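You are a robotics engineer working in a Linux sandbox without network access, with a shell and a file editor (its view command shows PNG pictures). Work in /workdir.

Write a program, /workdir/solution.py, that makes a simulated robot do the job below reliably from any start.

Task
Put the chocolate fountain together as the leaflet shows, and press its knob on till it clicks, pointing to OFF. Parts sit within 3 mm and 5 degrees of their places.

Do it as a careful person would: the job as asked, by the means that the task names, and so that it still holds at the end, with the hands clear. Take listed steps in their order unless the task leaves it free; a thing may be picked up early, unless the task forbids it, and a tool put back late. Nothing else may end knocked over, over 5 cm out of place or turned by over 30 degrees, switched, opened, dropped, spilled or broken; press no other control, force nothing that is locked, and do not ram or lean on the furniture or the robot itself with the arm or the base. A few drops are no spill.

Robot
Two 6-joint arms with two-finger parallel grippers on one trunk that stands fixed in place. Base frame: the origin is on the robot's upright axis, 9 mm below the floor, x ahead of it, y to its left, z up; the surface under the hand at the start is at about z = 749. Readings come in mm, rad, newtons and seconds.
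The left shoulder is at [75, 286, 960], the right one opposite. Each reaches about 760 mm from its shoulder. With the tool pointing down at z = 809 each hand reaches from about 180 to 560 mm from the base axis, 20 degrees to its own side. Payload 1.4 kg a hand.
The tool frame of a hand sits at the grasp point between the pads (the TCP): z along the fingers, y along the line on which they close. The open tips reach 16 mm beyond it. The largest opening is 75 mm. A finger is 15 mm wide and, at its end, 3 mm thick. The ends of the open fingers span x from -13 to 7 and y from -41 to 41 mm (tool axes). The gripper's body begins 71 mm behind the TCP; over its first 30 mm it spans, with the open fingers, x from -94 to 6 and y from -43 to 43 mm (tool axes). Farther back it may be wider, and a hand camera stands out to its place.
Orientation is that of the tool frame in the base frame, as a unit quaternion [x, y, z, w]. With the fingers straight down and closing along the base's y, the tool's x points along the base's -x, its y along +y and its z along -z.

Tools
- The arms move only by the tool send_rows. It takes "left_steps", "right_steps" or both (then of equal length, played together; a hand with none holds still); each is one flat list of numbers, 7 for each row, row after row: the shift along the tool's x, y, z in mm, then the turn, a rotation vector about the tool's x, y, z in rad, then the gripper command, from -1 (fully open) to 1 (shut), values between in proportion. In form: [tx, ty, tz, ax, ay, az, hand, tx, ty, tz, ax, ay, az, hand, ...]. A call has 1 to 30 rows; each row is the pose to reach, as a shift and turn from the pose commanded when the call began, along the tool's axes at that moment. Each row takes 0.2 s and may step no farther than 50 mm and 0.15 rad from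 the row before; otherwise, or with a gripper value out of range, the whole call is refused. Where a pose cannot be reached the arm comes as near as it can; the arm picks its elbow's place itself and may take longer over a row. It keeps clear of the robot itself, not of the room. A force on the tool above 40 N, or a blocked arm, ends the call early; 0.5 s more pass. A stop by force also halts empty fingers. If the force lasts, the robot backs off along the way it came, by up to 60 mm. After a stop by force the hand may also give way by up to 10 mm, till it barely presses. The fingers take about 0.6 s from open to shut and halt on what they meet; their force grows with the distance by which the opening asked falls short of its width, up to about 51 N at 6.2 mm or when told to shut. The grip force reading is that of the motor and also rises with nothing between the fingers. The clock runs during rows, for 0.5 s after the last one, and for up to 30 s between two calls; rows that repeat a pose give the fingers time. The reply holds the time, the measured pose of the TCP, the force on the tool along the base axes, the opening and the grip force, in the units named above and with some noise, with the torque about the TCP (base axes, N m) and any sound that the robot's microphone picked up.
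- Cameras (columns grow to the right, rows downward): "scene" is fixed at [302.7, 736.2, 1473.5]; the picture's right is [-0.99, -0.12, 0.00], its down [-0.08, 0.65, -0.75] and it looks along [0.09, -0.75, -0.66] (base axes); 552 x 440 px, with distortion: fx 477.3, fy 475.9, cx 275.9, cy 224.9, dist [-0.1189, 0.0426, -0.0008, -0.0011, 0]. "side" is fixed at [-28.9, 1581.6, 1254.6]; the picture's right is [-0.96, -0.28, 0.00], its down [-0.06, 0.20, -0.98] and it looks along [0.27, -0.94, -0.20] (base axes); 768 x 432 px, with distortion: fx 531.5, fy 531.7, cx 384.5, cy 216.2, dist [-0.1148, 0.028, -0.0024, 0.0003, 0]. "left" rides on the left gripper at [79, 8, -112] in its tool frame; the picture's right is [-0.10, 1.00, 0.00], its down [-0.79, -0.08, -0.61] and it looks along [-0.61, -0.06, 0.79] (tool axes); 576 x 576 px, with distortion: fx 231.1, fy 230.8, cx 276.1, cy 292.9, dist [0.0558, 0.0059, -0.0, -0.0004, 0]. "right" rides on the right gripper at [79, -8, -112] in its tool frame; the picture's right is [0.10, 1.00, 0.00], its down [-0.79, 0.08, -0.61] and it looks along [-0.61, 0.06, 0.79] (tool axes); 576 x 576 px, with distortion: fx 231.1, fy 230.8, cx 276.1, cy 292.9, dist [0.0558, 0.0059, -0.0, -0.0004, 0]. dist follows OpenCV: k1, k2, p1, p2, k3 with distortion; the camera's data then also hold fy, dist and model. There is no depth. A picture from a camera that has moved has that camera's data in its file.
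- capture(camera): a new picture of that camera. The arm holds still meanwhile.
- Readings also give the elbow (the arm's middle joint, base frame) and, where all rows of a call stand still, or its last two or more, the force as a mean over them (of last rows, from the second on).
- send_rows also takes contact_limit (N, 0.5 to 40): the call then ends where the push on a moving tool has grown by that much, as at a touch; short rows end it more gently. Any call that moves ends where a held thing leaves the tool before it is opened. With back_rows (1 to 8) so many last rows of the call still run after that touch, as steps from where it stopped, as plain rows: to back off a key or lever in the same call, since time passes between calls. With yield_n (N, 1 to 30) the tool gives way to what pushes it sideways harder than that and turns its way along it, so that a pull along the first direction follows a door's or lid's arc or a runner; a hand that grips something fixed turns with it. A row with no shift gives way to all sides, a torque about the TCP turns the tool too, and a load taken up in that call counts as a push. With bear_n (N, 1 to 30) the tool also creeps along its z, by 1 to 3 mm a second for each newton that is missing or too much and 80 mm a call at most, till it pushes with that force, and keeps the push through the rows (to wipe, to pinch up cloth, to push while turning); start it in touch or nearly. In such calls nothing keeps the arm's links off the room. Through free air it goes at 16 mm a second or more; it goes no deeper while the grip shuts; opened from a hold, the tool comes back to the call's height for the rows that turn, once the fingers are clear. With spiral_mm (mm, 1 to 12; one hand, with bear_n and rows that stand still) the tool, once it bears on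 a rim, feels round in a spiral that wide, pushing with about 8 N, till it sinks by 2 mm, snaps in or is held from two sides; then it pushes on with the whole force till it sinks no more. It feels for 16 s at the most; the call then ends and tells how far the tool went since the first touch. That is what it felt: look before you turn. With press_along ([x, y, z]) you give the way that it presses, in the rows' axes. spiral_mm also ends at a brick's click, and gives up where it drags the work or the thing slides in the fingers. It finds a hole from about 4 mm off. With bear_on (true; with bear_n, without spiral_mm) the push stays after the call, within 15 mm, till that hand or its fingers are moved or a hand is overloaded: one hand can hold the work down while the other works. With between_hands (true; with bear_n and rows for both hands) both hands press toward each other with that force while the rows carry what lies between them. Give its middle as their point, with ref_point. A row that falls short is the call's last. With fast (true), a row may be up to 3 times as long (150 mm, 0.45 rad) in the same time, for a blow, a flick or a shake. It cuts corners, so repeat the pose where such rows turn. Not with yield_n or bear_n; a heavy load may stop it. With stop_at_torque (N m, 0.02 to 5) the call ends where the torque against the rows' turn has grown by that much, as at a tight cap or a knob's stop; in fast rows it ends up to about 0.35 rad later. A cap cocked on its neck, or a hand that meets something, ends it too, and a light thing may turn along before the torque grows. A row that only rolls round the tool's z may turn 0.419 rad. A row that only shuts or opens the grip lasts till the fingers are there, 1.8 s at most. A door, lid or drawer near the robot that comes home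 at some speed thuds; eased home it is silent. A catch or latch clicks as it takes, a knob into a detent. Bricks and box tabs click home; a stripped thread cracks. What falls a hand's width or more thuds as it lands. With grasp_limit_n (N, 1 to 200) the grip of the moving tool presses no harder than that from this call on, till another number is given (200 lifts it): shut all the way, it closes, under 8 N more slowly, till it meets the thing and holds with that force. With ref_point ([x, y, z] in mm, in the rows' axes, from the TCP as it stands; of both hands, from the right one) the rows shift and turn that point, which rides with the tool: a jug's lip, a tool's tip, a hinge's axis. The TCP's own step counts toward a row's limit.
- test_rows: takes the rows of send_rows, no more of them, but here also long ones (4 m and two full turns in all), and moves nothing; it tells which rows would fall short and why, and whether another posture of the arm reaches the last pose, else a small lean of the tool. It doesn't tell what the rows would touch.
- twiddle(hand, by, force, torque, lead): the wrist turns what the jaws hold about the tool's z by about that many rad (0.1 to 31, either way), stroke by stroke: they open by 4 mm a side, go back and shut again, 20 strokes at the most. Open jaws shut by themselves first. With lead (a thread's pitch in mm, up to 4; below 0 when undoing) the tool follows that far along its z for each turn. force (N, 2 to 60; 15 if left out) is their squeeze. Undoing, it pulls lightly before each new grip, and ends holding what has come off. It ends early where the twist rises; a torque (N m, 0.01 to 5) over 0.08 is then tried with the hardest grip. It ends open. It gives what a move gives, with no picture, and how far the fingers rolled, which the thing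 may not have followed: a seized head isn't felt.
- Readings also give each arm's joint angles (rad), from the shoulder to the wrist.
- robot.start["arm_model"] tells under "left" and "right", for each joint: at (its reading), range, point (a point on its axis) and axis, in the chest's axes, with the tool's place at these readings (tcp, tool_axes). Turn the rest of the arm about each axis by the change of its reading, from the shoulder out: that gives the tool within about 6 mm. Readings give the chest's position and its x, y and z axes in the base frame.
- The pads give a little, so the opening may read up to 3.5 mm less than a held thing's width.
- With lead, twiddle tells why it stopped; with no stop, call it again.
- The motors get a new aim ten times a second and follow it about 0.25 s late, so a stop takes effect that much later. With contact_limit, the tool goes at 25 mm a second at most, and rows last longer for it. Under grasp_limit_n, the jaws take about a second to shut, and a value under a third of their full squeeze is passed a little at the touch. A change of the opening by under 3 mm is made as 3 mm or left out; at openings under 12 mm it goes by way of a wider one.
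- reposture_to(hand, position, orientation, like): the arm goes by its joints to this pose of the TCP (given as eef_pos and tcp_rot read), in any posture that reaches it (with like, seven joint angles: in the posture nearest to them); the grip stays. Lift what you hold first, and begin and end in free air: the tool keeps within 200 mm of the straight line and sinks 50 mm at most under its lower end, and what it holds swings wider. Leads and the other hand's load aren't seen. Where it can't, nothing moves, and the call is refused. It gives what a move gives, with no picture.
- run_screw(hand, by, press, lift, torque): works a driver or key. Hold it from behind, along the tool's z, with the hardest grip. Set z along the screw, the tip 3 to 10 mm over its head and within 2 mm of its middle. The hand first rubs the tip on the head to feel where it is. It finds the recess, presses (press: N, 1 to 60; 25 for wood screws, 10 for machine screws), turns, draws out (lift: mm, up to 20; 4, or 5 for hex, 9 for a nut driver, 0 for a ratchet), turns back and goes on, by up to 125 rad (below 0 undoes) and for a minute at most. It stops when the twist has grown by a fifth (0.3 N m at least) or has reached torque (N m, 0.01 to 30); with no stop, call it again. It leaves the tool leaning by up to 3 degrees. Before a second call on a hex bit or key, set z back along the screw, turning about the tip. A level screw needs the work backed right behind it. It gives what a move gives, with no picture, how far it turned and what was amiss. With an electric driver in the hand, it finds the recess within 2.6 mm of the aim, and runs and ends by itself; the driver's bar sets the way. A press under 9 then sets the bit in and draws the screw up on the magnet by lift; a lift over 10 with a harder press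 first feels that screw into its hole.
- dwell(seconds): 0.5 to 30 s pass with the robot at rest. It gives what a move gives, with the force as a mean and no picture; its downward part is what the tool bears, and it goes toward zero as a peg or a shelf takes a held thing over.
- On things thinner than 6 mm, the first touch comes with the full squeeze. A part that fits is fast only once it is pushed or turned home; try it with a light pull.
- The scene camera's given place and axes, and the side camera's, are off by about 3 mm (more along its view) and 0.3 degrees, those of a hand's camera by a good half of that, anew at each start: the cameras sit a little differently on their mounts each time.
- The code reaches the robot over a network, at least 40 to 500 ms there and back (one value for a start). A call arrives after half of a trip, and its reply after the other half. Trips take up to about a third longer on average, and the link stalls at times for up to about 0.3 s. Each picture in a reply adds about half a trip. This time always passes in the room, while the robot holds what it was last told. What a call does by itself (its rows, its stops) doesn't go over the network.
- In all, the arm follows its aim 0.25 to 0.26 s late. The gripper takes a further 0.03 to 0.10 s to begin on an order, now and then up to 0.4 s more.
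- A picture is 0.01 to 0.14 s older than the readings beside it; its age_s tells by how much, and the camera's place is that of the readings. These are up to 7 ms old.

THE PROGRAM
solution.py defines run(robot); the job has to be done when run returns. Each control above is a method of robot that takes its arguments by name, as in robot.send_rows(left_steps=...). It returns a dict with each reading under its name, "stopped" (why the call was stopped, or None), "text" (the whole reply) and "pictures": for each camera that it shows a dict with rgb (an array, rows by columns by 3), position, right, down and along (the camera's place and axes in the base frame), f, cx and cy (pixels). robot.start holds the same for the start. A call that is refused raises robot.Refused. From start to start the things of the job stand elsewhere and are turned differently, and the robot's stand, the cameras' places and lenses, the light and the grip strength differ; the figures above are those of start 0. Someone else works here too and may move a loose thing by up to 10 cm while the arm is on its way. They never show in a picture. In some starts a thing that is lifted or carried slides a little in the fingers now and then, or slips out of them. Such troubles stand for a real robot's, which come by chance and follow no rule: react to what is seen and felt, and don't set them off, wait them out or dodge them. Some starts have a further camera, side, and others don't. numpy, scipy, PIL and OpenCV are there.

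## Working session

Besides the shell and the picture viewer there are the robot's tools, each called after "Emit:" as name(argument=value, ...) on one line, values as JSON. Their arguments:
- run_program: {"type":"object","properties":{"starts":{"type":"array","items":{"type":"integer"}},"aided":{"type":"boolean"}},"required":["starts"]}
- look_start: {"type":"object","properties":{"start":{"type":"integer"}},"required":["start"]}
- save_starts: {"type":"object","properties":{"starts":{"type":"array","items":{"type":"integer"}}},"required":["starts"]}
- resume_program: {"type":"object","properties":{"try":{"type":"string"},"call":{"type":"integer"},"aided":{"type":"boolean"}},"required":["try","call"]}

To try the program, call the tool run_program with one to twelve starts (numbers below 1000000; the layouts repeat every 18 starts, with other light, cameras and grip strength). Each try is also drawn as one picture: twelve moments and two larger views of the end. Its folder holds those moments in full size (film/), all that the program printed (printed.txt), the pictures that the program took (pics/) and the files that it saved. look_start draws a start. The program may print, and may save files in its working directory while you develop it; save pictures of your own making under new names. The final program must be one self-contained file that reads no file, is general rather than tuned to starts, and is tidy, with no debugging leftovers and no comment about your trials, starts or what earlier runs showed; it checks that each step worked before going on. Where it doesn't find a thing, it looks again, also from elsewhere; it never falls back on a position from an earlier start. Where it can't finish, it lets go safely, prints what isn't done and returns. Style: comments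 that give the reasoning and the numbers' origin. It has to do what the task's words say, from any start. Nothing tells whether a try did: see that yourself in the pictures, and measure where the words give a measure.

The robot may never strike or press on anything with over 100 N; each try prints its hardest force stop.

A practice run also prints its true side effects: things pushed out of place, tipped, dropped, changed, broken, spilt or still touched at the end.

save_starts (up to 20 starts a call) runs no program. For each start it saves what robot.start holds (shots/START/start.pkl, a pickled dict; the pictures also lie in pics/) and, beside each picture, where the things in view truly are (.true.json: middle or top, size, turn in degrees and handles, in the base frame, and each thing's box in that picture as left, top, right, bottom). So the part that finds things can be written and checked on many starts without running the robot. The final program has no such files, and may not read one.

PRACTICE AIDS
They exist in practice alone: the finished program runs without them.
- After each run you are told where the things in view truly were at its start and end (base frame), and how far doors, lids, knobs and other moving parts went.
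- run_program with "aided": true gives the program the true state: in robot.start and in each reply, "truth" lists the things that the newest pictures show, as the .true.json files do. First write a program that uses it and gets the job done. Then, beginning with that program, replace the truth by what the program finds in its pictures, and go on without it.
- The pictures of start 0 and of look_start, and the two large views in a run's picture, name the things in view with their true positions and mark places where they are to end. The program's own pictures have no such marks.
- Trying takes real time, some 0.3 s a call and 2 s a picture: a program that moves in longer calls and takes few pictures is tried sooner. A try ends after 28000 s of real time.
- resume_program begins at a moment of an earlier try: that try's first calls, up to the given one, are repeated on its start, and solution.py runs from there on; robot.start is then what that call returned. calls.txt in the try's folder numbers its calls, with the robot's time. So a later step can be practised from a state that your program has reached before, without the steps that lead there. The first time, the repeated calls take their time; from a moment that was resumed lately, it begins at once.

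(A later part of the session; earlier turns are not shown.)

Emit:
run_program(starts=[41,45,49,52,38,46,48,40,43,47], aided=true)

```text
start 41: the program did not end by itself; ended at 604 s after 143 calls; force stops 0; side effects: cf tube is still touched; picture: runs/024_start41/film.png
truly, at the start (base frame, mm): fountain base middle [516.0, -112.0, 802.0], turned 92.0 degrees; fountain basin middle [386.0, 105.0, 757.0], turned -71.0 degrees; long column tube middle [446.0, -327.0, 787.0], turned 118.0 degrees; large fountain tier middle [342.0, -441.0, 755.0], turned 94.0 degrees; medium column tube middle [345.0, -292.0, 775.0], turned -43.0 degrees; medium fountain tier middle [502.0, -462.0, 753.0], turned 86.0 degrees; short column tube middle [583.0, -246.0, 767.0], turned 43.0 degrees; small fountain tier middle [589.0, 86.0, 751.0], turned -28.0 degrees; fountain crown middle [310.0, -91.0, 755.0], turned -135.0 degrees; fountain auger middle [644.0, -390.0, 843.0], turned -95.0 degrees; fountain knob middle [362.0, -196.0, 749.0], turned 94.0 degrees; green lead middle [411.0, -612.0, 740.0]; green plug middle [546.0, -577.0, 745.0], turned -86.0 degrees; drying peg middle [644.0, -390.0, 755.0], turned -95.0 degrees; green plug middle [550.0, -629.0, 745.0], turned -86.0 degrees
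truly, at the end (base frame, mm): fountain base middle [498.0, -108.0, 802.0], turned 68.0 degrees; fountain basin middle [462.0, -94.0, 833.0], turned -89.0 degrees; long column tube middle [460.0, -94.0, 888.0], turned 126.0 degrees; large fountain tier middle [342.0, -441.0, 755.0], turned 94.0 degrees; medium column tube middle [345.0, -292.0, 775.0], turned -43.0 degrees; medium fountain tier middle [502.0, -462.0, 753.0], turned 86.0 degrees; short column tube middle [583.0, -246.0, 767.0], turned 43.0 degrees; small fountain tier middle [589.0, 86.0, 751.0], turned -28.0 degrees; fountain crown middle [310.0, -91.0, 755.0], turned -135.0 degrees; fountain auger middle [459.0, -94.0, 931.0], turned -69.0 degrees; fountain knob middle [362.0, -196.0, 749.0], turned 94.0 degrees; fountain leaflet middle [791.0, -106.0, 870.0], turned -88.0 degrees; drying peg middle [644.0, -390.0, 756.0], turned -95.0 degrees
  1. -3. -0.] F [-1.2  0.2 -0.4]
 110   461s   ease right [-0.6 -0.4  3.2] rel [0.4 0.6 0.2] lean 0.0 trim [ 0. -1.  1.  1. -3. -0.] F [ 0.8 -0.3  2.3]
 111   464s   ease right [-0.3 -0.8  3.2] rel [-0.   0.8  0.2] lean 0.1 trim [ 0. -1.  1.  1. -3. -0.] F [-3.2 -1.6  0.7]
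 112   464s look#33 right base:73/24 basin:81/97 auger:76/70  |
 113   464s look#34 left base:61/94 basin:76/188 auger:57/38 lotu:60/37 lati:61/51 metu:60/53 crown:81/91 knob:65/38  |
 115          gap 60 -> 59.7
 117   471s look#35 right base:82/21 basin:82/117 auger:76/64 shtu:84/26  |
 118   471s look#36 left base:64/94 basin:78/187 auger:49/55 lotu:58/37 lati:63/51 metu:62/53 crown:81/91 knob:64/37  |
 120   483s ASSEMBLE long tube cpu 195
 120   483s TAKE long tube right p70 y-135 w34 c4 cpu 196
 121          gap 62 -> 62.7
 123   492s look#37 right base:41/47 peg:70/35 basin:57/56 auger:57/21 lotu:71/92 lati:40/27 metu:52/127 meti:63/106 shtu:38/37 knob:39/26  |
 125   498s look#38 right base:40/74 peg:59/40 basin:56/38 lotu:57/106 metu:55/77 meti:63/86 shtu:40/28  |
 126   505s   ease right [-1.4  0.3  0.1]  trim [-0. -2.  4. -2.  0.  1.] F [-0.7  0.2 -1.9]
 127          gap 0 -> 33.1
 129   510s look#39 right base:42/86 peg:72/40 basin:46/39 auger:52/31 lotu:54/89 shtu:52/39  | lotu[4. 2. 1.]
 129   510s FIT long tube right p70 y-135 w34 c4 cpu 199
 131   522s   ease right [ 1.7 -0.8  1.8] rel [ -0.9   0.5 220. ] lean 0.4 trim [ 0. -1.  1. -4. -0. -1.] F [ 0.8  0.  -0.9]
 133   527s look#40 right lotu:43/91  | lotu[3. 2. 1.]
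 134   527s look#41 left basin:92/36 auger:29/22 lotu:41/80 lati:73/54 metu:81/26 meti:81/49 shtu:78/26  |
 135   535s   ease right [-0.9 -0.5 -0.4] rel [  1.6   1.3 189.9] lean 0.2 trim [ 0. -1.  1. -4. -0. -1.] F [-1.7 -1.6 -1.5]
 136   541s   ease right [ 0.3 -1.  -0.6] rel [ -0.3   0.8 161.8] lean 0.1 trim [ 0. -1.  1. -4. -0. -1.] F [ 0.2  0.8 -2. ]
 137   547s   ease right [-0.3  0.   0.6] rel [ -0.1  -0.4 135.2] lean 0.1 trim [ 0. -1.  1. -4. -0. -1.] F [-1.6 -0.5 -1.7]
 138   553s   ease right [-0.2 -0.1 -1.6] rel [ -0.2  -0.2 105.1] lean 0.2 trim [ 0. -1.  1. -4. -0. -1.] F [ 0.5  0.8 -1.6]
 139   559s   ease right [ 0.2 -0.5  0.1] rel [-0.6  0.1 78.8] lean 0.2 trim [ 0. -1.  1. -4. -0. -1.] F [ 1.2 -0.2 -0.9]
 140   564s   ease right [ 0.  -0.2 -0.9] rel [-0.2 -0.  50. ] lean 0.2 trim [ 0. -1.  1. -4. -0. -1.] F [ 1.4  0.9 -2.2]
 141   570s   ease right [ 0.8  0.6 -0.4] rel [-0.6 -0.9 22.6] lean 0.2 trim [ 0. -1.  1. -4. -0. -1.] F [-0.8  0.6 -2.6]

start 45: the simulator could not run this start; take another

start 49: the program did not end by itself; ended at 389 s after 110 calls; force stops 0; side effects: none; picture: runs/024_start49/film.png
truly, at the start (base frame, mm): fountain base middle [526.0, -215.0, 802.0], turned 79.0 degrees; fountain basin middle [400.0, 88.0, 757.0], turned -171.0 degrees; long column tube middle [542.0, -65.0, 787.0], turned 2.0 degrees; large fountain tier middle [314.0, -433.0, 755.0], turned 80.0 degrees; medium column tube middle [359.0, -192.0, 775.0], turned 17.0 degrees; medium fountain tier middle [445.0, -551.0, 753.0], turned 161.0 degrees; short column tube middle [286.0, -233.0, 767.0], turned 168.0 degrees; small fountain tier middle [631.0, 21.0, 751.0], turned -22.0 degrees; fountain crown middle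 [459.0, -354.0, 755.0], turned -59.0 degrees; fountain auger middle [625.0, -413.0, 843.0], turned -68.0 degrees; fountain knob middle [621.0, -78.0, 749.0], turned -156.0 degrees; green lead middle [314.0, -670.0, 740.0]; drying peg middle [625.0, -413.0, 755.0], turned -68.0 degrees; green plug middle [454.0, -664.0, 745.0], turned -98.0 degrees; green plug middle [446.0, -716.0, 745.0], turned -98.0 degrees
truly, at the end (base frame, mm): fountain base middle [510.0, -210.0, 802.0], turned 60.0 degrees; fountain basin middle [476.0, -191.0, 832.0], turned 160.0 degrees; long column tube middle [542.0, -65.0, 787.0], turned 2.0 degrees; large fountain tier middle [314.0, -433.0, 755.0], turned 80.0 degrees; medium column tube middle [359.0, -192.0, 775.0], turned 17.0 degrees; medium fountain tier middle [445.0, -551.0, 753.0], turned 161.0 degrees; short column tube middle [286.0, -233.0, 767.0], turned 168.0 degrees; small fountain tier middle [631.0, 21.0, 751.0], turned -22.0 degrees; fountain crown middle [459.0, -354.0, 755.0], turned -59.0 degrees; fountain auger middle [476.0, -190.0, 930.0], turned -38.0 degrees; fountain knob middle [621.0, -78.0, 749.0], turned -156.0 degrees; drying peg middle [625.0, -414.0, 755.0], turned -68.0 degrees; fountain leaflet middle [812.0, -153.0, 870.0], turned -98.0 degrees
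32s   ease right [-0.8  0.  -0.4] rel [0.7 0.4 6.6] lean 0.2 trim [ 0.  3.  2.  0. -3.  1.] F [-0.8 -0.3 -3.7]
  71   236s   ease right [ 0.3 -0.2  2.4] rel [-0.3  0.  -0.6] lean 0.0 trim [ 0.  3.  2.  0. -3.  1.] F [-1.1 -0.8 -1.1]
  72   238s   ease right [-0.1  0.2  2.2] rel [ 0.2 -0.1 -0.8] lean 0.2 trim [ 0.  3.  2.  0. -3.  1.] F [0.4 0.8 0.4]
  73   238s look#22 right base:62/77 basin:70/106  |
  74   238s look#23 left base:49/85 basin:58/124 auger:28/23 lotu:80/38 lati:48/31 metu:44/63 shtu:51/52  |
  76          gap 30 -> 29.4
  78   244s look#24 right base:71/65 basin:77/134 lotu:70/27 smti:78/40  |
  79   244s look#25 left base:50/84 basin:58/179 auger:42/23 lotu:78/38 lati:52/31 metu:43/63 shtu:52/52  |
  82   286s ASSEMBLE auger cpu 173
  82   286s TAKE auger right p60 y-135 w23 c1 cpu 175
  83          gap 60 -> 59.4
  85   295s look#26 right peg:89/43 auger:59/66  |
  87   298s look#27 right peg:92/42 auger:63/68  | auger[ 2. -2. -0.]
  88   305s   ease right [0.6 0.6 0.1]  trim [ 0.  1. -2.  1.  0.  1.] F [-0.2  0.   0. ]
  89          gap 0 -> 22.4
  90   312s   ease right [-1.1  0.4 -5.1]  trim [ 0.  1. -2.  1.  0.  1.] F [ 1.3 -1.9 -1.3]
  92   315s look#28 right auger:77/69  | auger[-2.  1.  2.]
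  92   315s FIT auger right p60 y-135 w23 c1 cpu 176
  94   326s   ease right [-1.  -0.5 -2.1] rel [ 0.6  0.9 37.9] lean 0.3 trim [0. 2. 1. 0. 1. 1.] F [ 0.2  0.2 -1.9]
  96   332s look#29 right basin:99/57 auger:69/69 lotu:61/31  |
  97   332s look#30 left base:57/76 basin:76/177 auger:59/41 lati:53/59 metu:72/59 meti:52/37 shtu:68/53  |
  98   366s   ease right [-0.4 -0.3 -0.4] rel [ 0.3  0.4 36.6] lean 0.2 trim [0. 2. 1. 0. 1. 1.] F [-1.1 -1.3 -1. ]
  99   366s look#31 right basin:100/62 auger:70/69 lotu:61/31  |
 100   366s look#32 left base:62/73 basin:75/179 auger:48/41 lati:51/59 metu:70/59 meti:46/37 shtu:70/53  |
 101   373s   ease right [-0.8 -0.3 -0.8] rel [ 0.5  0.6 16.2] lean 0.1 trim [0. 2. 1. 0. 1. 1.] F [-0.3  0.1 -1.1]
 102   378s   ease right [ 0.1 -0.   3.1] rel [-0.1 -0.   0.1] lean 0.1 trim [0. 2. 1. 0. 1. 1.] F [-1.1 -0.4  1. ]
 103   380s   ease right [ 0.4 -0.2  3.1] rel [-0.5 -0.   0.1] lean 0.3 trim [0. 2. 1. 0. 1. 1.] F [-3.7 -0.9  1.3]
 104   380s look#33 right base:79/22 basin:87/84 auger:77/60 lotu:52/25  |
 105   380s look#34 left base:61/58 basin:72/181 auger:48/37 lati:50/59 metu:69/59 meti:46/37 shtu:74/53  |
 107          gap 60 -> 60.2
 109   388s look#35 right base:80/20 basin:96/96 auger:75/65 lotu:54/26  |

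start 52: the program did not end by itself; ended at 338 s after 97 calls; force stops 0; side effects: cf auger is still touched; picture: runs/024_start52/film.png
truly, at the start (base frame, mm): fountain base middle [486.0, -25.0, 814.0], turned 89.0 degrees; fountain basin middle [336.0, 170.0, 770.0], turned -84.0 degrees; long column tube middle [508.0, 148.0, 800.0], turned -46.0 degrees; large fountain tier middle [316.0, -338.0, 768.0], turned -96.0 degrees; medium column tube middle [307.0, -217.0, 788.0], turned 30.0 degrees; medium fountain tier middle [507.0, -393.0, 766.0], turned -176.0 degrees; short column tube middle [554.0, -221.0, 780.0], turned 48.0 degrees; small fountain tier middle [558.0, 267.0, 764.0], turned 97.0 degrees; fountain crown middle [710.0, -286.0, 768.0], turned 103.0 degrees; fountain auger middle [613.0, -342.0, 856.0], turned -96.0 degrees; fountain knob middle [266.0, -16.0, 762.0], turned -40.0 degrees; drying peg middle [613.0, -342.0, 768.0], turned -96.0 degrees; green lead middle [413.0, -551.0, 753.0]; green plug middle [547.0, -512.0, 757.0], turned -84.0 degrees
truly, at the end (base frame, mm): fountain base middle [472.0, -23.0, 814.0], turned 68.0 degrees; fountain basin middle [436.0, -8.0, 845.0], turned -90.0 degrees; long column tube middle [508.0, 148.0, 800.0], turned -46.0 degrees; large fountain tier middle [316.0, -338.0, 768.0], turned -96.0 degrees; medium column tube middle [307.0, -217.0, 788.0], turned 30.0 degrees; medium fountain tier middle [507.0, -393.0, 766.0], turned -176.0 degrees; short column tube middle [554.0, -221.0, 780.0], turned 48.0 degrees; small fountain tier middle [558.0, 267.0, 764.0], turned 97.0 degrees; fountain crown middle [710.0, -286.0, 768.0], turned 103.0 degrees;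 fountain auger middle [435.0, -7.0, 980.0], turned -54.0 degrees; fountain knob middle [266.0, -16.0, 762.0], turned -40.0 degrees; fountain leaflet middle [768.0, 77.0, 883.0], turned -86.0 degrees; drying peg middle [613.0, -342.0, 768.0], turned -96.0 degrees
.1 60.6] lean 0.2 trim [ 0.  2.  1.  3. -1.  1.] F [-0.6  1.7 -4.6]
  63   212s   ease left [-0.2  1.2  2.7] rel [ 0.6 -1.  47.2] lean 0.1 trim [ 0.  2.  1.  3. -1.  1.] F [ 1.7 -2.1 -1.3]
  64   217s   ease left [-2.1  0.8 -1.4] rel [ 2.2  0.1 25.6] lean 0.2 trim [ 0.  2.  1.  3. -1.  1.] F [ 0.2 -0.1 -3.4]
  65   217s look#20 left base:69/80 basin:82/127 lotu:91/115  |
  66   217s look#21 right base:45/96 basin:79/210  |
  67   222s   ease left [-1.8  0.9 -2.8] rel [ 2.1 -0.1 24.2] lean 0.4 trim [0. 4. 4. 4. 0. 2.] F [-2.9  1.1 -4.3]
  68   226s   ease left [-0.5  0.1 -1.2] rel [ 0.5  0.2 25.8] lean 0.2 trim [ 0.  6.  3.  5. -0.  2.] F [-2.2  1.8 -3.4]
  69   231s   ease left [ 0.4 -0.6  4.2] rel [-0.6  0.4 11.2] lean 0.3 trim [ 0.  6.  3.  5. -0.  2.] F [-0.5 -0.9 -1.7]
  70   235s   ease left [0.8 0.1 4.2] rel [-0.7 -0.3  1.2] lean 0.4 trim [ 0.  6.  3.  5. -0.  2.] F [ 1.9 -0.5 -1.5]
  71   238s   ease left [ 0.3 -0.1  3.2] rel [-0.3  0.   0.2] lean 0.3 trim [ 0.  6.  3.  5. -0.  2.] F [-3.1  1.3  0.5]
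  72   238s look#22 left base:70/84 basin:83/101 lotu:85/128  |
  73   238s look#23 right base:53/82 basin:80/172  |
  75          gap 30 -> 29.7
  77   244s look#24 left base:63/89 basin:85/152 auger:32/34 lotu:89/101 meti:71/34 smti:86/40 crown:83/26  |
  78   244s look#25 right base:63/82 basin:88/182 lotu:70/23  |
  80   285s ASSEMBLE auger cpu 159
  80   285s TAKE auger right p60 y-120 w23 c1 cpu 160
  81          gap 60 -> 59.6
  83   294s look#26 right peg:88/43 auger:70/66 shtu:80/46 crown:62/99  |
  85   297s look#27 right peg:67/45 auger:74/68 crown:67/110  |
  86   304s   ease right [ 0.2 -0.3  0.2]  trim [ 0.  0.  0. -1.  0.  1.] F [-0.9  0.4  0. ]
  87          gap 0 -> 22.4
  88   311s   ease right [-2.   0.8 -6.4]  trim [ 0.  0.  0. -1.  0.  1.] F [-3.7  0.8 -1.7]
  90   313s look#28 right auger:76/70 crown:66/105  | auger[-3. -1.  1.]
  90   313s FIT auger right p60 y-120 w23 c1 cpu 162
  92   325s   ease right [-1.7 -0.1 -3.2] rel [ 1.5  0.8 36.8] lean 0.4 trim [ 0.  2.  2. -1.  0.  0.] F [-0.1 -1.   0.3]
  94   329s look#29 right basin:96/62 auger:71/70 lotu:86/29 smti:80/29  |
  95   329s look#30 left base:75/57 basin:83/180 auger:76/42 lotu:94/22 lati:76/47 metu:78/55 meti:68/45 crown:77/27  |
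  96   335s   ease right [-0.6 -1.2 -0.2] rel [ 0.1  1.4 39.8] lean 0.0 trim [ 0. -0.  6. -1. -1.  0.] F [-1.5 -1.3 -3. ]
  97   338s   ease right [-0.3  0.4  0.9] rel [ 0.4 -0.2 37.9] lean 0.0 trim [ 0. -0.  6. -1. -1.  0.] F [ 0.1 -0.5 -0.4]

start 38: the program did not end by itself; ended at 213 s after 62 calls; force stops 0; side effects: none; picture: runs/024_start38/film.png
truly, at the start (base frame, mm): fountain base middle [418.0, -2.0, 806.0], turned 99.0 degrees; fountain basin middle [293.0, 198.0, 761.0], turned -75.0 degrees; long column tube middle [492.0, 156.0, 791.0], turned 101.0 degrees; large fountain tier middle [371.0, -357.0, 759.0], turned 10.0 degrees; medium column tube middle [367.0, -144.0, 779.0], turned -81.0 degrees; medium fountain tier middle [527.0, -219.0, 757.0], turned -139.0 degrees; short column tube middle [600.0, -10.0, 771.0], turned -100.0 degrees; small fountain tier middle [512.0, 269.0, 755.0], turned 41.0 degrees; fountain crown middle [584.0, 137.0, 759.0], turned -71.0 degrees; fountain auger middle [686.0, -250.0, 847.0], turned -67.0 degrees; fountain knob middle [294.0, -187.0, 753.0], turned -67.0 degrees; green lead middle [464.0, -516.0, 744.0]; orange lead middle [484.0, -622.0, 744.0]; green plug middle [594.0, -463.0, 749.0], turned -79.0 degrees; green plug middle [604.0, -514.0, 749.0], turned -79.0 degrees
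truly, at the end (base frame, mm): fountain base middle [418.0, -2.0, 806.0], turned 99.0 degrees; fountain basin middle [379.0, -7.0, 836.0], turned -99.0 degrees; long column tube middle [492.0, 156.0, 791.0], turned 101.0 degrees; large fountain tier middle [371.0, -357.0, 759.0], turned 10.0 degrees; medium column tube middle [367.0, -144.0, 779.0], turned -81.0 degrees; medium fountain tier middle [527.0, -219.0, 757.0], turned -139.0 degrees; short column tube middle [600.0, -10.0, 771.0], turned -100.0 degrees; small fountain tier middle [512.0, 269.0, 755.0], turned 41.0 degrees; fountain crown middle [584.0, 137.0, 759.0], turned -71.0 degrees; fountain auger middle [686.0, -250.0, 847.0], turned -67.0 degrees; fountain knob middle [294.0, -187.0, 753.0], turned -67.0 degrees; drying peg middle [686.0, -250.0, 759.0], turned -67.0 degrees; green plug middle [594.0, -463.0, 749.0], turned -79.0 degrees; green plug middle [604.0, -514.0, 749.0], turned -79.0 degrees; orange plug middle [615.0, -569.0, 749.0], turned -79.0 degrees; green lead middle [464.0, -516.0, 744.0]
3/159 lotu:61/38 smti:56/46 crown:49/83  | auger[ 2.  1. -0.]
  30   116s   ease right [-1.8  1.2  0.8]  trim [ 2. -1. -0.  1. -1.  0.] F [ 0.1 -0.4 -0.1]
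  31   120s   ease right [-1.   0.6  0.1]  trim [ 0. -2.  2. -1. -3. -0.] F [-0.2 -1.  -0.6]
   ** MOVED at call 32 basin [293. 198. 761.] -> [298. 201. 761.] tilt 0
  32          gap 0 -> 3.7
  34   125s look#12 right base:52/59 basin:66/138 lotu:64/96 crown:52/81  | basin[-1. -4.  2.] auger[ 3.  1. -0.]
  34   125s FIT basin right p30 y-165 w3.5 c2 cpu 77
  36   136s   ease right [-2.7 -2.3 -2.3] rel [ 3.2  1.8 59.7] lean 0.7 trim [ 0. -1.  4.  4.  0. -2.] F [-2.9 -1.9 -4. ]
  38   141s look#13 right base:58/95 peg:88/22 basin:63/125 auger:46/47 metu:78/52 meti:92/103 shtu:37/31  | auger[ 2.  1. -0.]
  39   141s look#14 left base:43/103 basin:65/171 shtu:63/63 knob:41/43  | auger[ 2.  1. -0.]
  40   148s   ease right [-0.1 -0.1 -0.4] rel [ 0.2  0.  61.6] lean 0.2 trim [ 0.  0.  2.  5.  1. -3.] F [-0.6 -1.4 -3. ]
  41   152s   ease right [-0.   0.6  0.4] rel [ 0.  -0.7 44.9] lean 0.1 trim [ 0.  0.  2.  5.  1. -3.] F [-1.7  0.1 -3. ]
  42   157s   ease right [-2.3  0.5 -1.7] rel [ 2.2 -0.9 25.3] lean 0.4 trim [ 0.  0.  2.  5.  1. -3.] F [ 0.  -0.3 -2.1]
  43   157s look#15 right base:43/100 peg:85/23 basin:71/135 auger:46/43 metu:82/90 meti:92/110  |
  44   157s look#16 left base:37/87 basin:79/208 shtu:64/63  |
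  45   164s   ease right [-0.9  0.2 -1. ] rel [ 0.9 -0.4 26. ] lean 0.2 trim [ 0.  1.  3.  5. -0. -3.] F [-0.2 -0.6 -3. ]
  46   169s   ease right [ 0.3 -0.3  0.8] rel [-0.3  0.4  7.8] lean 0.2 trim [ 0.  1.  3.  5. -0. -3.] F [-2.  -1.  -2.7]
  47   173s   ease right [0.2 1.  3.2] rel [-0.4 -1.   0.2] lean 0.2 trim [ 0.  1.  3.  5. -0. -3.] F [ 0.6  0.6 -1. ]
  48   176s   ease right [1.2 0.3 2.8] rel [-1.3 -0.1 -0.2] lean 0.3 trim [ 0.  1.  3.  5. -0. -3.] F [1.8 0.4 1.1]
  49   176s look#17 right base:58/100 peg:82/23 basin:74/110 auger:43/39 lotu:64/22 metu:86/115 meti:90/118  | auger[2. 1. 0.]
  50   176s look#18 left base:43/70 basin:77/170 auger:43/34 lati:53/39 shtu:64/63  |
  52          gap 30 -> 29.8
  54   185s look#19 right base:56/89 peg:78/21 basin:80/163 auger:41/47 lotu:57/23 metu:81/96 meti:92/101 shtu:48/51  |
  55   185s look#20 left base:53/70 basin:74/179 auger:44/34 lati:41/38 shtu:67/62  |
  57   199s ASSEMBLE auger cpu 93
  57   199s TAKE auger right p60 y-150 w23 c1 cpu 94
  58          gap 60 -> 59.8
  60   208s look#21 right peg:77/42 auger:59/64  | auger[ 3.  2. -0.]

start 46: the program did not end by itself; ended at 221 s after 64 calls; force stops 0; side effects: cf basin is still touched; picture: runs/024_start46/film.png
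truly, at the start (base frame, mm): fountain base middle [374.0, -3.0, 798.0], turned -93.0 degrees; fountain basin middle [328.0, 257.0, 753.0], turned -94.0 degrees; long column tube middle [514.0, 162.0, 783.0], turned 179.0 degrees; large fountain tier middle [235.0, -315.0, 751.0], turned -30.0 degrees; medium column tube middle [334.0, -164.0, 771.0], turned -142.0 degrees; medium fountain tier middle [446.0, -315.0, 749.0], turned -57.0 degrees; short column tube middle [541.0, -41.0, 763.0], turned -55.0 degrees; small fountain tier middle [498.0, 259.0, 747.0], turned -170.0 degrees; fountain crown middle [542.0, -157.0, 751.0], turned -124.0 degrees; fountain auger middle [579.0, -287.0, 839.0], turned -77.0 degrees; fountain knob middle [204.0, -6.0, 745.0], turned -47.0 degrees; green lead middle [290.0, -489.0, 736.0]; orange lead middle [283.0, -597.0, 736.0]; green plug middle [426.0, -523.0, 740.0], turned -93.0 degrees; green plug middle [429.0, -471.0, 740.0], turned -93.0 degrees; orange plug middle [422.0, -579.0, 740.0], turned -93.0 degrees
truly, at the end (base frame, mm): fountain base middle [374.0, -3.0, 798.0], turned -93.0 degrees; fountain basin middle [414.0, -6.0, 856.0], turned -121.0 degrees; long column tube middle [514.0, 162.0, 783.0], turned 179.0 degrees; large fountain tier middle [235.0, -315.0, 751.0], turned -30.0 degrees; medium column tube middle [334.0, -164.0, 771.0], turned -142.0 degrees; medium fountain tier middle [446.0, -315.0, 749.0], turned -57.0 degrees; short column tube middle [427.0, -178.0, 763.0], turned -55.0 degrees; small fountain tier middle [498.0, 259.0, 747.0], turned -170.0 degrees; fountain crown middle [542.0, -157.0, 751.0], turned -124.0 degrees; fountain auger middle [579.0, -287.0, 839.0], turned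 -77.0 degrees; fountain knob middle [204.0, -6.0, 745.0], turned -47.0 degrees; drying peg middle [579.0, -287.0, 751.0], turned -77.0 degrees; fountain leaflet middle [709.0, 23.0, 866.0], turned -93.0 degrees; green plug middle [429.0, -471.0, 740.0], turned -93.0 degrees
truly, parts that move: date tag printer roll cover turns from 0 (shut) to 100 (open) degrees: -0 at the start, -0 to -0 on the way, -0 at the end
0.57@547,-41 lotu:0.56@521,160
  24    52s TURN_BASE cpu 70
  25    86s ASSEMBLE short tube cpu 74
  25    86s TAKE short tube right p25 y15 w34 c2 cpu 78
  26          gap 62 -> 62.0
  28   101s look#10 right base:72/67 lotu:63/90 shtu:71/112 smti:100/24 crown:82/139  |
  30   104s look#11 right base:73/35 lotu:57/41 shtu:75/131 crown:89/113  |
  31   111s   ease right [-3.2  0.4 -5.9]  trim [ 0.  5.  4. -2.  1. -1.] F [-4.6 -2.6 -1. ]
  32   116s   ease right [-0.8  0.8 -0.6]  trim [ 1.  5.  6. -3. -0.  1.] F [-8.2 -2.5 -2. ]
  33          gap 0 -> 32.7
  35   120s look#12 right base:62/41 lotu:61/72 shtu:76/111 crown:82/143  |
  35   120s SET_DOWN short tube right p25 y15 w34 c2 cpu 79
  37   125s look#13 right base:57/105 peg:94/32 auger:71/39 metu:78/108 meti:89/87 shtu:74/112  |
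  38   133s   ease right [-2.1 -0.3 -2.1]  trim [ 0.  2.  3. -1. -1. -0.] F [-1.4 -1.  -1.1]
  39   136s   ease right [-0.8  0.6  2.8]  trim [ 0.  2.  3. -1. -1. -0.] F [0.5 0.7 1.4]
  41          gap 62 -> 61.7
  43   141s look#14 right base:60/118 peg:90/29 auger:77/32 metu:82/134 meti:92/122 shtu:77/111 smti:74/40 crown:68/86  |
  44   146s ASSEMBLE basin cpu 82
  44   146s TAKE basin right p35 y30 w3.5 c1 cpu 84
  45          gap 30 -> 29.7
  47   157s look#15 right basin:92/179 lotu:65/113 smti:73/60  |
  49   160s look#16 right basin:88/161 lotu:68/100 smti:78/50  |
  50   167s   ease right [-1.   0.2  0.6]  trim [ 0. -3.  4. -2. -1. -0.] F [-2.6 -2.2  0.5]
   ** MOVED at call 51 basin [328. 257. 753.] -> [334. 259. 754.] tilt 1
  51          gap 0 -> 3.6
  53   171s look#17 right basin:80/145 lotu:64/118 smti:90/92  |
  53   171s FIT basin right p35 y30 w3.5 c1 cpu 85
  55   182s   ease right [-2.8 -1.7 -3.1] rel [-2.7 -1.8 58.9] lean 0.7 trim [ 0.  1.  3.  3. -1. -2.] F [-0.3 -0.1 -3.3]
  57   187s look#18 right base:66/70 basin:73/144 crown:79/103  |
  58   187s look#19 left base:65/23 basin:59/216 lati:86/50  |
  59   206s   ease right [-1.6  0.1 -1.7] rel [-1.6  0.1 60.3] lean 0.3 trim [ 1.  2.  5.  3. -2. -1.] F [ 2.4  1.5 -2.1]
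  60   211s   ease right [-0.6  0.  -1.1] rel [-0.6  0.  60.9] lean 0.2 trim [ 0.  3.  5.  3. -2. -3.] F [ 0.5  1.7 -2.9]
  61   215s   ease right [-0.4  0.9 -0.8] rel [-0.5  0.9 43.7] lean 0.1 trim [ 0.  3.  5.  3. -2. -3.] F [ 1.1  1.1 -2.7]
  62   219s   ease right [-0.7  0.   0.9] rel [-0.6  0.  27.9] lean 0.1 trim [ 0.  3.  5.  3. -2. -3.] F [-1.8 -1.  -2.8]
  63   219s look#20 right base:53/72 basin:78/135 shtu:88/41 crown:80/105  |

start 48: the program did not end by itself; ended at 262 s after 73 calls; force stops 0; side effects: cf auger is still touched; picture: runs/024_start48/film.png
truly, at the start (base frame, mm): fountain base middle [411.0, -176.0, 805.0], turned -98.0 degrees; fountain basin middle [351.0, 62.0, 761.0], turned 80.0 degrees; long column tube middle [567.0, -310.0, 791.0], turned -19.0 degrees; large fountain tier middle [254.0, -499.0, 758.0], turned 101.0 degrees; medium column tube middle [583.0, -137.0, 779.0], turned -108.0 degrees; medium fountain tier middle [513.0, -465.0, 757.0], turned -87.0 degrees; short column tube middle [216.0, -360.0, 771.0], turned 61.0 degrees; small fountain tier middle [511.0, -1.0, 755.0], turned 0.0 degrees; fountain crown middle [309.0, -346.0, 759.0], turned 87.0 degrees; fountain auger middle [456.0, -334.0, 847.0], turned -88.0 degrees; fountain knob middle [252.0, -174.0, 753.0], turned 155.0 degrees; drying peg middle [456.0, -334.0, 759.0], turned -88.0 degrees
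truly, at the end (base frame, mm): fountain base middle [411.0, -176.0, 805.0], turned -98.0 degrees; fountain basin middle [451.0, -183.0, 836.0], turned 37.0 degrees; long column tube middle [567.0, -310.0, 791.0], turned -19.0 degrees; large fountain tier middle [254.0, -499.0, 758.0], turned 101.0 degrees; medium column tube middle [583.0, -137.0, 779.0], turned -108.0 degrees; medium fountain tier middle [513.0, -465.0, 757.0], turned -87.0 degrees; short column tube middle [216.0, -360.0, 771.0], turned 61.0 degrees; small fountain tier middle [511.0, -1.0, 755.0], turned 0.0 degrees; fountain crown middle [309.0, -346.0, 759.0], turned 87.0 degrees; fountain auger middle [451.0, -180.0, 971.0], turned -83.0 degrees; fountain knob middle [252.0, -174.0, 753.0], turned 155.0 degrees; drying peg middle [456.0, -334.0, 759.0], turned -88.0 degrees; fountain leaflet middle [749.0, -154.0, 873.0], turned -95.0 degrees
 MOVED at call 35 basin [351.  62. 761.] -> [352.  69. 761.] tilt 1
  35          gap 0 -> 3.5
  37   125s look#13 right basin:72/140  | basin[ 1. -3.  2.]
  37   125s FIT basin right p35 y38 w3.5 c1 cpu 78
  39   135s   ease right [-0.6  0.8 -2.1] rel [-0.8  0.7 59.9] lean 0.3 trim [ 0.  2.  1. -2. -4.  1.] F [-1.2 -0.3 -4.6]
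  42   140s look#14 right base:72/48 basin:62/138 smti:79/84  |
  43   140s look#15 left base:52/126 basin:59/142 lotu:51/39 lati:53/49 metu:61/50 meti:65/32 shtu:45/43 crown:64/52 knob:58/35  |
  44   147s   ease right [-0.3 -0.3 -0.7] rel [-0.2 -0.3 61.3] lean 0.1 trim [ 0.  2.  2. -2. -5.  1.] F [-1.4 -0.4 -3.3]
  45   151s   ease right [-0.6 -0.4 -0. ] rel [-0.5 -0.5 44.5] lean 0.2 trim [ 0.  2.  2. -2. -5.  1.] F [ 1.9  0.4 -2.1]
  46   155s   ease right [ 0.2  0.6 -0.1] rel [ 0.1  0.7 26.9] lean 0.1 trim [ 0.  2.  2. -2. -5.  1.] F [ 0.8  0.8 -2.7]
  47   155s look#16 right base:68/74 basin:65/133 smti:87/88  |
  48   155s look#17 left base:47/103 basin:67/126 lati:53/42 metu:62/50 shtu:51/43 crown:63/52 knob:57/35  |
  49   161s   ease right [-0.1  0.6 -0.4] rel [-0.2  0.6  6.6] lean 0.2 trim [ 0.  2.  2. -2. -5.  1.] F [ 0.  -0.1 -2.8]
  50   165s   ease right [-0.   1.   2.5] rel [-0.2  1.  -0.5] lean 0.2 trim [ 0.  2.  2. -2. -5.  1.] F [-1.2 -0.8 -0.6]
  51   167s   ease right [0.  0.7 2.1] rel [-0.1  0.7 -0.9] lean 0.2 trim [ 0.  2.  2. -2. -5.  1.] F [-1.  -1.2  0. ]
  52   167s look#18 right base:68/85 basin:66/106 smti:87/74  |
  53   167s look#19 left base:49/98 basin:56/121 lotu:69/29 lati:58/29 metu:63/50 shtu:52/43 crown:61/34 knob:57/35  |
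  55          gap 30 -> 29.6
  57   175s look#20 right base:66/82 basin:79/148 smti:89/71  |
  58   175s look#21 left base:47/98 basin:58/179 lotu:67/29 lati:53/41 metu:65/50 shtu:50/43 crown:68/34 knob:54/35  |
  61   191s ASSEMBLE auger cpu 96
  61   191s TAKE auger right p60 y23 w23 c2 cpu 98
  62          gap 60 -> 59.7
  64   202s look#22 right base:28/61 peg:83/43 basin:75/124 auger:74/66 lotu:33/67 meti:74/117  |
  66   205s look#23 right base:27/52 peg:70/53 basin:41/40 auger:67/68 lotu:23/75 meti:75/110  |
  67   213s   ease right [-0.7 -0.7 -0.8]  trim [-1.  0.  1. -1.  1. -0.] F [-0.2 -0.8 -1.7]
  68          gap 0 -> 22.6
  69   220s   ease right [-2.1 -0.9 -0.1]  trim [ 0.  0.  1. -1.  1. -0.] F [-4.4  1.2 -1.3]
  71   222s look#24 right base:48/58 basin:75/98 auger:83/70 lotu:40/60 meti:61/54  | auger[-3. -1.  2.]
  71   222s FIT auger right p60 y23 w23 c2 cpu 101

start 40: the program did not end by itself; ended at 177 s after 56 calls; force stops 0; side effects: none; picture: runs/024_start40/film.png
truly, at the start (base frame, mm): fountain base middle [420.0, -133.0, 806.0], turned -95.0 degrees; fountain basin middle [298.0, 133.0, 762.0], turned -46.0 degrees; long column tube middle [551.0, -296.0, 792.0], turned -108.0 degrees; large fountain tier middle [220.0, -414.0, 760.0], turned 25.0 degrees; medium column tube middle [341.0, -257.0, 780.0], turned -98.0 degrees; medium fountain tier middle [402.0, -382.0, 758.0], turned -115.0 degrees; short column tube middle [239.0, -201.0, 772.0], turned 111.0 degrees; small fountain tier middle [530.0, 80.0, 756.0], turned -11.0 degrees; fountain crown middle [487.0, -518.0, 760.0], turned -127.0 degrees; fountain auger middle [531.0, -373.0, 848.0], turned -94.0 degrees; fountain knob middle [243.0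, -109.0, 754.0], turned -65.0 degrees; green plug middle [386.0, -596.0, 749.0], turned -96.0 degrees; green lead middle [246.0, -607.0, 745.0]; drying peg middle [531.0, -373.0, 760.0], turned -94.0 degrees; green plug middle [380.0, -648.0, 749.0], turned -96.0 degrees; orange plug middle [374.0, -703.0, 749.0], turned -96.0 degrees
truly, at the end (base frame, mm): fountain base middle [420.0, -133.0, 806.0], turned -95.0 degrees; fountain basin middle [461.0, -137.0, 837.0], turned -92.0 degrees; long column tube middle [551.0, -296.0, 792.0], turned -108.0 degrees; large fountain tier middle [220.0, -414.0, 760.0], turned 25.0 degrees; medium column tube middle [341.0, -257.0, 780.0], turned -98.0 degrees; medium fountain tier middle [402.0, -382.0, 758.0], turned -115.0 degrees; short column tube middle [239.0, -201.0, 772.0], turned 111.0 degrees; small fountain tier middle [530.0, 80.0, 756.0], turned -11.0 degrees; fountain crown middle [487.0, -518.0, 760.0], turned -127.0 degrees; fountain auger middle [531.0, -373.0, 848.0], turned -94.0 degrees; fountain knob middle [243.0, -109.0, 754.0], turned -65.0 degrees; drying peg middle [531.0, -373.0, 760.0], turned -94.0 degrees; fountain leaflet middle [713.0, -29.0, 875.0], turned -96.0 degrees; green plug middle [386.0, -596.0, 749.0], turned -96.0 degrees; green plug middle [380.0, -648.0, 749.0], turned -96.0 degrees
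      find basin:0.86@301,134 smti:0.77@533,77 meti:0.68@400,-384 lati:0.65@219,-415 base:0.96@461,-139
      find knob:0.72@243,-109 peg:0.67@530,-376 shtu:0.66@239,-201 crown:0.64@485,-521 metu:0.61@341,-258 lotu:0.57@551,-298
  24    54s TURN_BASE cpu 67
  25    88s ASSEMBLE basin cpu 71
  25    88s TAKE basin right p35 y15 w3.5 c1 cpu 72
  26          gap 30 -> 30.4
  28   101s look#10 right basin:88/188 smti:91/95  |
  30   104s look#11 right basin:86/162 smti:88/104  |
  31   111s   ease right [ 0.9 -1.4 -0.5]  trim [-2.  1. -0.  1. -1. -0.] F [-1.2 -1.  -0.3]
   ** MOVED at call 32 basin [298. 133. 762.] -> [307. 139. 763.] tilt 1
  32          gap 0 -> 3.6
  34   115s look#12 right basin:81/142 smti:95/101  | basin[ 2. -1.  3.]
  34   115s FIT basin right p35 y15 w3.5 c1 cpu 73
  36   125s   ease right [-0.7 -1.  -1. ] rel [-0.5 -1.1 61. ] lean 0.2 trim [ 0.  0.  1.  1.  1. -0.] F [ 0.2  0.6 -3.3]
  38   130s look#13 right base:55/76 peg:91/32 basin:69/145 auger:68/53 lotu:79/92  | basin[-1. -1.  3.]
  39   130s look#14 left base:67/24 basin:70/212 lati:92/51 metu:66/43  |
  40   138s   ease right [-0.9 -1.  -2. ] rel [-0.8 -1.2 60. ] lean 0.3 trim [ 0.  2.  2.  2.  2. -1.] F [-2.8  0.2 -4. ]
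  41   142s   ease right [-0.8  0.3 -0.1] rel [-0.7  0.1 61.9] lean 0.0 trim [ 0.  1.  4.  1.  2. -1.] F [-1.9 -1.  -3.9]
  42   147s   ease right [ 0.6 -0.3  0.8] rel [ 0.7 -0.3 45.3] lean 0.1 trim [ 0.  1.  4.  1.  2. -1.] F [-1.7 -0.4 -2.6]
  43   151s   ease right [ 0.5 -0.2  0. ] rel [ 0.6 -0.2 27. ] lean 0.1 trim [ 0.  1.  4.  1.  2. -1.] F [-1.3  0.5 -3.2]
  44   151s look#15 right base:60/73 peg:76/34 basin:82/142 auger:69/54 lotu:72/96  |
  45   151s look#16 left base:61/26 basin:72/191 lati:91/52  |
  46   158s   ease right [0.5 0.2 0.4] rel [0.5 0.3 7.4] lean 0.0 trim [ 0.  1.  4.  1.  2. -1.] F [-1.2  0.5 -2.5]
  47   161s   ease right [ 0.5 -0.1  3.2] rel [ 0.5 -0.1  0.2] lean 0.1 trim [ 0.  1.  4.  1.  2. -1.] F [ 0.   0.3 -2.2]
  48   164s   ease right [0.5 0.  2.5] rel [ 0.5  0.1 -0.5] lean 0.1 trim [ 0.  1.  4.  1.  2. -1.] F [-1.7  0.3 -0.1]
  49   164s look#17 right base:70/90 peg:83/36 basin:84/114 auger:68/51 lotu:77/104  |
  50   164s look#18 left base:89/41 basin:79/123 lotu:90/23 lati:89/56 metu:81/37 crown:82/25  |
  52          gap 30 -> 30.4
  54   170s look#19 right base:65/88 peg:97/30 basin:86/166 auger:65/52 lotu:80/88  |
  55   170s look#20 left base:85/42 basin:80/132 auger:33/24 lotu:95/23 lati:88/56 metu:82/33 crown:74/44  |

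start 43: the program did not end by itself; ended at 350 s after 81 calls; force stops 0; side effects: cf knob is still touched; picture: runs/024_start43/film.png
truly, at the start (base frame, mm): fountain base middle [363.0, 63.0, 808.0], turned -41.0 degrees; fountain basin middle [131.0, 279.0, 763.0], turned 127.0 degrees; long column tube middle [361.0, 250.0, 793.0], turned 176.0 degrees; large fountain tier middle [444.0, -206.0, 761.0], turned -156.0 degrees; medium column tube middle [497.0, 237.0, 781.0], turned -113.0 degrees; medium fountain tier middle [571.0, -67.0, 759.0], turned 120.0 degrees; short column tube middle [563.0, 111.0, 773.0], turned 138.0 degrees; small fountain tier middle [292.0, 321.0, 757.0], turned -52.0 degrees; fountain crown middle [418.0, 329.0, 761.0], turned 49.0 degrees; fountain auger middle [690.0, 7.0, 849.0], turned -66.0 degrees; fountain knob middle [283.0, 187.0, 755.0], turned -16.0 degrees; fountain leaflet middle [587.0, 392.0, 876.0], turned -60.0 degrees
truly, at the end (base frame, mm): fountain base middle [363.0, 63.0, 808.0], turned -41.0 degrees; fountain basin middle [131.0, 279.0, 763.0], turned 127.0 degrees; long column tube middle [365.0, -101.0, 793.0], turned 152.0 degrees; large fountain tier middle [444.0, -206.0, 761.0], turned -156.0 degrees; medium column tube middle [497.0, 237.0, 781.0], turned -113.0 degrees; medium fountain tier middle [571.0, -67.0, 759.0], turned 120.0 degrees; short column tube middle [563.0, 111.0, 773.0], turned 138.0 degrees; small fountain tier middle [408.0, 228.0, 757.0], turned -178.0 degrees; fountain crown middle [418.0, 329.0, 761.0], turned 49.0 degrees; fountain auger middle [690.0, 7.0, 849.0], turned -66.0 degrees; fountain knob middle [453.0, -73.0, 761.0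], turned -45.0 degrees; drying peg middle [690.0, 7.0, 761.0], turned -66.0 degrees; green plug middle [678.0, -235.0, 751.0], turned -57.0 degrees; green lead middle [578.0, -332.0, 746.0]; green plug middle [707.0, -278.0, 751.0], turned -57.0 degrees; orange plug middle [738.0, -325.0, 751.0], turned -57.0 degrees
truly, parts that move: date tag printer roll cover turns from 0 (shut) to 100 (open) degrees: -0 at the start, -0 to -0 on the way, -0 at the end
.1 0.2]
  33          gap 0 -> 33.1
  35   126s look#12 right lotu:78/138 metu:77/96 smti:91/126  |
  35   126s SET_DOWN long tube right p50 y38 w34 c1 cpu 74
  37   134s look#13 right base:56/172 peg:63/22 auger:46/34 lotu:77/139 lati:78/78 meti:87/93 smti:85/50 knob:63/39  |
  39   144s   ease right [ 0.2  0.6 -0. ]  trim [ 0.  1.  1. -4.  0. -0.] F [ 1.2  0.5 -1. ]
  40   147s   ease right [1.2 1.9 2.8]  trim [ 0.  1.  1. -4.  0. -0.] F [-0.8 -1.7  1.2]
  42          gap 62 -> 62.1
  44   152s look#14 right base:56/156 peg:56/20 lotu:82/123 lati:77/109 meti:86/86 shtu:58/36 smti:78/52 crown:31/20 knob:66/37  |
  45   158s ASSEMBLE small tier cpu 77
  45   158s TAKE small tier left p32 y-67 w46 c3 cpu 81
  46          gap 75 -> 75.0
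  48   171s look#15 left basin:96/45 metu:73/60 smti:96/144 crown:70/60 knob:43/42  |
  50   174s look#16 left basin:80/45 metu:72/33 smti:89/162 crown:71/52  |
  51   182s   ease left [ 0.  -0.   0.4]  trim [-0. -2.  1. -0. -0. -1.] F [-0.4 -0.1 -0.6]
  52          gap 0 -> 44.5
  54   186s look#17 left basin:98/35 metu:71/41 smti:94/154 crown:73/109  |
  54   186s SET_DOWN small tier left p32 y-67 w46 c3 cpu 93
  57   195s look#18 left base:60/105 metu:75/124 meti:86/37 shtu:50/24 smti:89/152 crown:64/94 knob:37/68  |
  59   206s   ease left [ 0.1  0.1 -0.6]  trim [ 0.  1. -0. -1. -2.  0.] F [-0.5  0.2 -0.6]
  60   209s   ease left [-0.1 -0.6  1.9]  trim [ 0.  1. -0. -1. -2.  0.] F [-1.1 -1.   1.4]
  62          gap 75 -> 74.6
  64   220s look#19 left base:60/118 metu:70/76 meti:71/57 smti:89/140 crown:66/154 knob:53/63  |
  65   226s ASSEMBLE knob cpu 95
  65   226s TAKE knob right p20 y0 w12 c2 cpu 99
  66          gap 42 -> 42.1
  69   241s look#20 right base:51/52 basin:96/55 metu:71/69 smti:95/79 knob:68/71  |
  71   245s look#21 right base:30/48 basin:75/70 metu:59/38 smti:92/78 knob:65/96  |
  72   254s   ease right [ 0.2 -0.5  1.8]  trim [ 0. -4.  3.  0. -0.  2.] F [-1.4 -2.2  0.3]
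  73   258s   ease right [ 0.3 -1.3 -4. ]  trim [ 0.  0.  5. -3. -1.  1.] F [-2.8 -5.9 -0.9]
  74   263s   ease right [ 0.1 -0.9 -1.9]  trim [ 0.  4.  2.  1. -1.  1.] F [-0.7 -1.  -0.9]
  75   268s   ease right [ 0.3 -0.9 -2.8]  trim [ 0.  6.  3. -2. -1.  0.] F [-0.1  0.2 -0.1]
  76          gap 0 -> 11.1
  78   332s look#22 right base:44/47 basin:92/93 metu:73/73 smti:95/92 crown:77/75 knob:56/71  |
  78   332s SET_DOWN knob right p20 y0 w12 c2 cpu 159
  80   341s look#23 right base:45/41 lotu:71/111 lati:73/49 meti:89/118 knob:53/71  |

start 47: the program did not end by itself; ended at 186 s after 57 calls; force stops 0; side effects: none; picture: runs/024_start47/film.png
truly, at the start (base frame, mm): fountain base middle [406.0, -58.0, 804.0], turned -105.0 degrees; fountain basin middle [341.0, 164.0, 759.0], turned -100.0 degrees; long column tube middle [554.0, -194.0, 789.0], turned 76.0 degrees; large fountain tier middle [245.0, -387.0, 757.0], turned 154.0 degrees; medium column tube middle [247.0, -241.0, 777.0], turned -63.0 degrees; medium fountain tier middle [397.0, -430.0, 755.0], turned -99.0 degrees; short column tube middle [608.0, -23.0, 769.0], turned 1.0 degrees; small fountain tier middle [566.0, 147.0, 753.0], turned 17.0 degrees; fountain crown middle [536.0, -326.0, 757.0], turned 164.0 degrees; fountain auger middle [645.0, -296.0, 845.0], turned -96.0 degrees; fountain knob middle [254.0, 29.0, 751.0], turned -32.0 degrees; green lead middle [252.0, -519.0, 742.0]; green plug middle [393.0, -517.0, 747.0], turned -100.0 degrees; green plug middle [384.0, -569.0, 747.0], turned -100.0 degrees; drying peg middle [645.0, -296.0, 757.0], turned -96.0 degrees; orange lead middle [233.0, -626.0, 742.0]
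truly, at the end (base frame, mm): fountain base middle [406.0, -58.0, 804.0], turned -105.0 degrees; fountain basin middle [445.0, -68.0, 834.0], turned -129.0 degrees; long column tube middle [554.0, -194.0, 789.0], turned 76.0 degrees; large fountain tier middle [245.0, -387.0, 757.0], turned 154.0 degrees; medium column tube middle [247.0, -241.0, 777.0], turned -63.0 degrees; medium fountain tier middle [397.0, -430.0, 755.0], turned -99.0 degrees; short column tube middle [608.0, -23.0, 769.0], turned 1.0 degrees; small fountain tier middle [566.0, 147.0, 753.0], turned 17.0 degrees; fountain crown middle [536.0, -326.0, 757.0], turned 164.0 degrees; fountain auger middle [645.0, -296.0, 845.0], turned -96.0 degrees; fountain knob middle [254.0, 29.0, 751.0], turned -32.0 degrees; drying peg middle [645.0, -296.0, 757.0], turned -96.0 degrees; green plug middle [393.0, -517.0, 747.0], turned -100.0 degrees; orange half middle [931.0, -321.0, 903.0], turned -87.0 degrees; orange half middle [914.0, -410.0, 903.0], turned 0.0 degrees; orange half middle [947.0, -233.0, 903.0], turned 81.0 degrees
330 lotu:0.55@555,-198 peg:0.49@645,-299 shtu:0.49@607,-27
      find basin:0.80@340,160 meti:0.71@399,-434 smti:0.65@566,143 lati:0.56@246,-392 base:0.95@444,-73
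      find knob:0.65@253,25 metu:0.60@248,-244 crown:0.60@537,-330 lotu:0.56@555,-198 peg:0.49@645,-299 shtu:0.49@606,-27
  23    55s TURN_BASE cpu 68
  24    89s ASSEMBLE basin cpu 72
  24    89s TAKE basin right p35 y38 w3.5 c1 cpu 73
  25          gap 30 -> 30.6
  27   101s look#10 right base:60/45 basin:92/192 smti:87/90  |
  29   104s look#11 right base:64/31 basin:87/159 smti:91/88  |
  30   111s   ease right [ 0.9 -0.7  0.7]  trim [ 0. -2.  2. -2.  1.  2.] F [-1.8 -2.2  0.1]
  31          gap 0 -> 3.4
  33   116s look#12 right base:57/22 basin:90/139 smti:91/98  |
  33   116s FIT basin right p35 y38 w3.5 c1 cpu 74
  35   125s   ease right [-1.5  0.3 -3.2] rel [-1.5 -0.  58.8] lean 0.5 trim [ 0.  3.  2. -0.  1.  1.] F [ 1.3  0.3 -2.4]
  37   130s look#13 right base:66/62 peg:75/28 basin:80/139 auger:59/49 lotu:78/94 crown:88/42  |
  38   130s look#14 left base:34/24 basin:59/210 lati:78/55  |
  39   137s   ease right [ 0.7 -0.5 -1.6] rel [ 0.8 -0.2 60.4] lean 0.2 trim [ 0.  6.  1. -1.  1.  1.] F [ 1.   0.7 -3.7]
  40   141s   ease right [-0.8  0.3  1.4] rel [-0.9  0.1 45.9] lean 0.1 trim [ 0.  6.  1. -1.  1.  1.] F [ 2.3  0.  -1.9]
  41   146s   ease right [ 0.7 -0.2  2.8] rel [ 0.7  0.  29.8] lean 0.3 trim [ 0.  6.  1. -1.  1.  1.] F [-1.9 -0.9 -2.3]
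  42   146s look#15 right base:63/69 peg:79/28 basin:85/133 auger:58/48 lotu:73/102 crown:91/32  |
  43   146s look#16 left base:43/25 basin:70/188 auger:30/20 lati:79/56  |
  44   153s   ease right [0.2 0.3 3. ] rel [ 0.1  0.4 10. ] lean 0.4 trim [ 0.  6.  1. -1.  1.  1.] F [-2.6 -0.4 -3.8]
  45   157s   ease right [0.8 0.9 3.2] rel [0.5 1.1 0.2] lean 0.4 trim [ 0.  6.  1. -1.  1.  1.] F [-2.5 -1.1 -3.3]
  46   160s   ease right [1.3 0.9 3.6] rel [1.  1.2 0.6] lean 0.4 trim [ 0.  6.  1. -1.  1.  1.] F [-1.3 -0.8 -0.3]
  47   160s look#17 right base:77/86 peg:80/30 basin:87/108 auger:61/46 lotu:81/113 crown:72/28  |
  48   160s look#18 left base:69/41 basin:79/115 auger:36/28 lotu:80/23 lati:75/56 meti:60/50  |
  50          gap 30 -> 29.4
  52   166s look#19 right base:66/85 peg:84/27 basin:88/163 auger:57/49 lotu:80/91 crown:85/59  |
  53   166s look#20 left base:81/41 basin:78/126 auger:34/29 lotu:81/23 lati:79/55 meti:63/50  |
  55   177s ASSEMBLE auger cpu 93
  55   177s TAKE auger right p60 y45 w23 c1 cpu 95
  56          gap 60 -> 59.5
```

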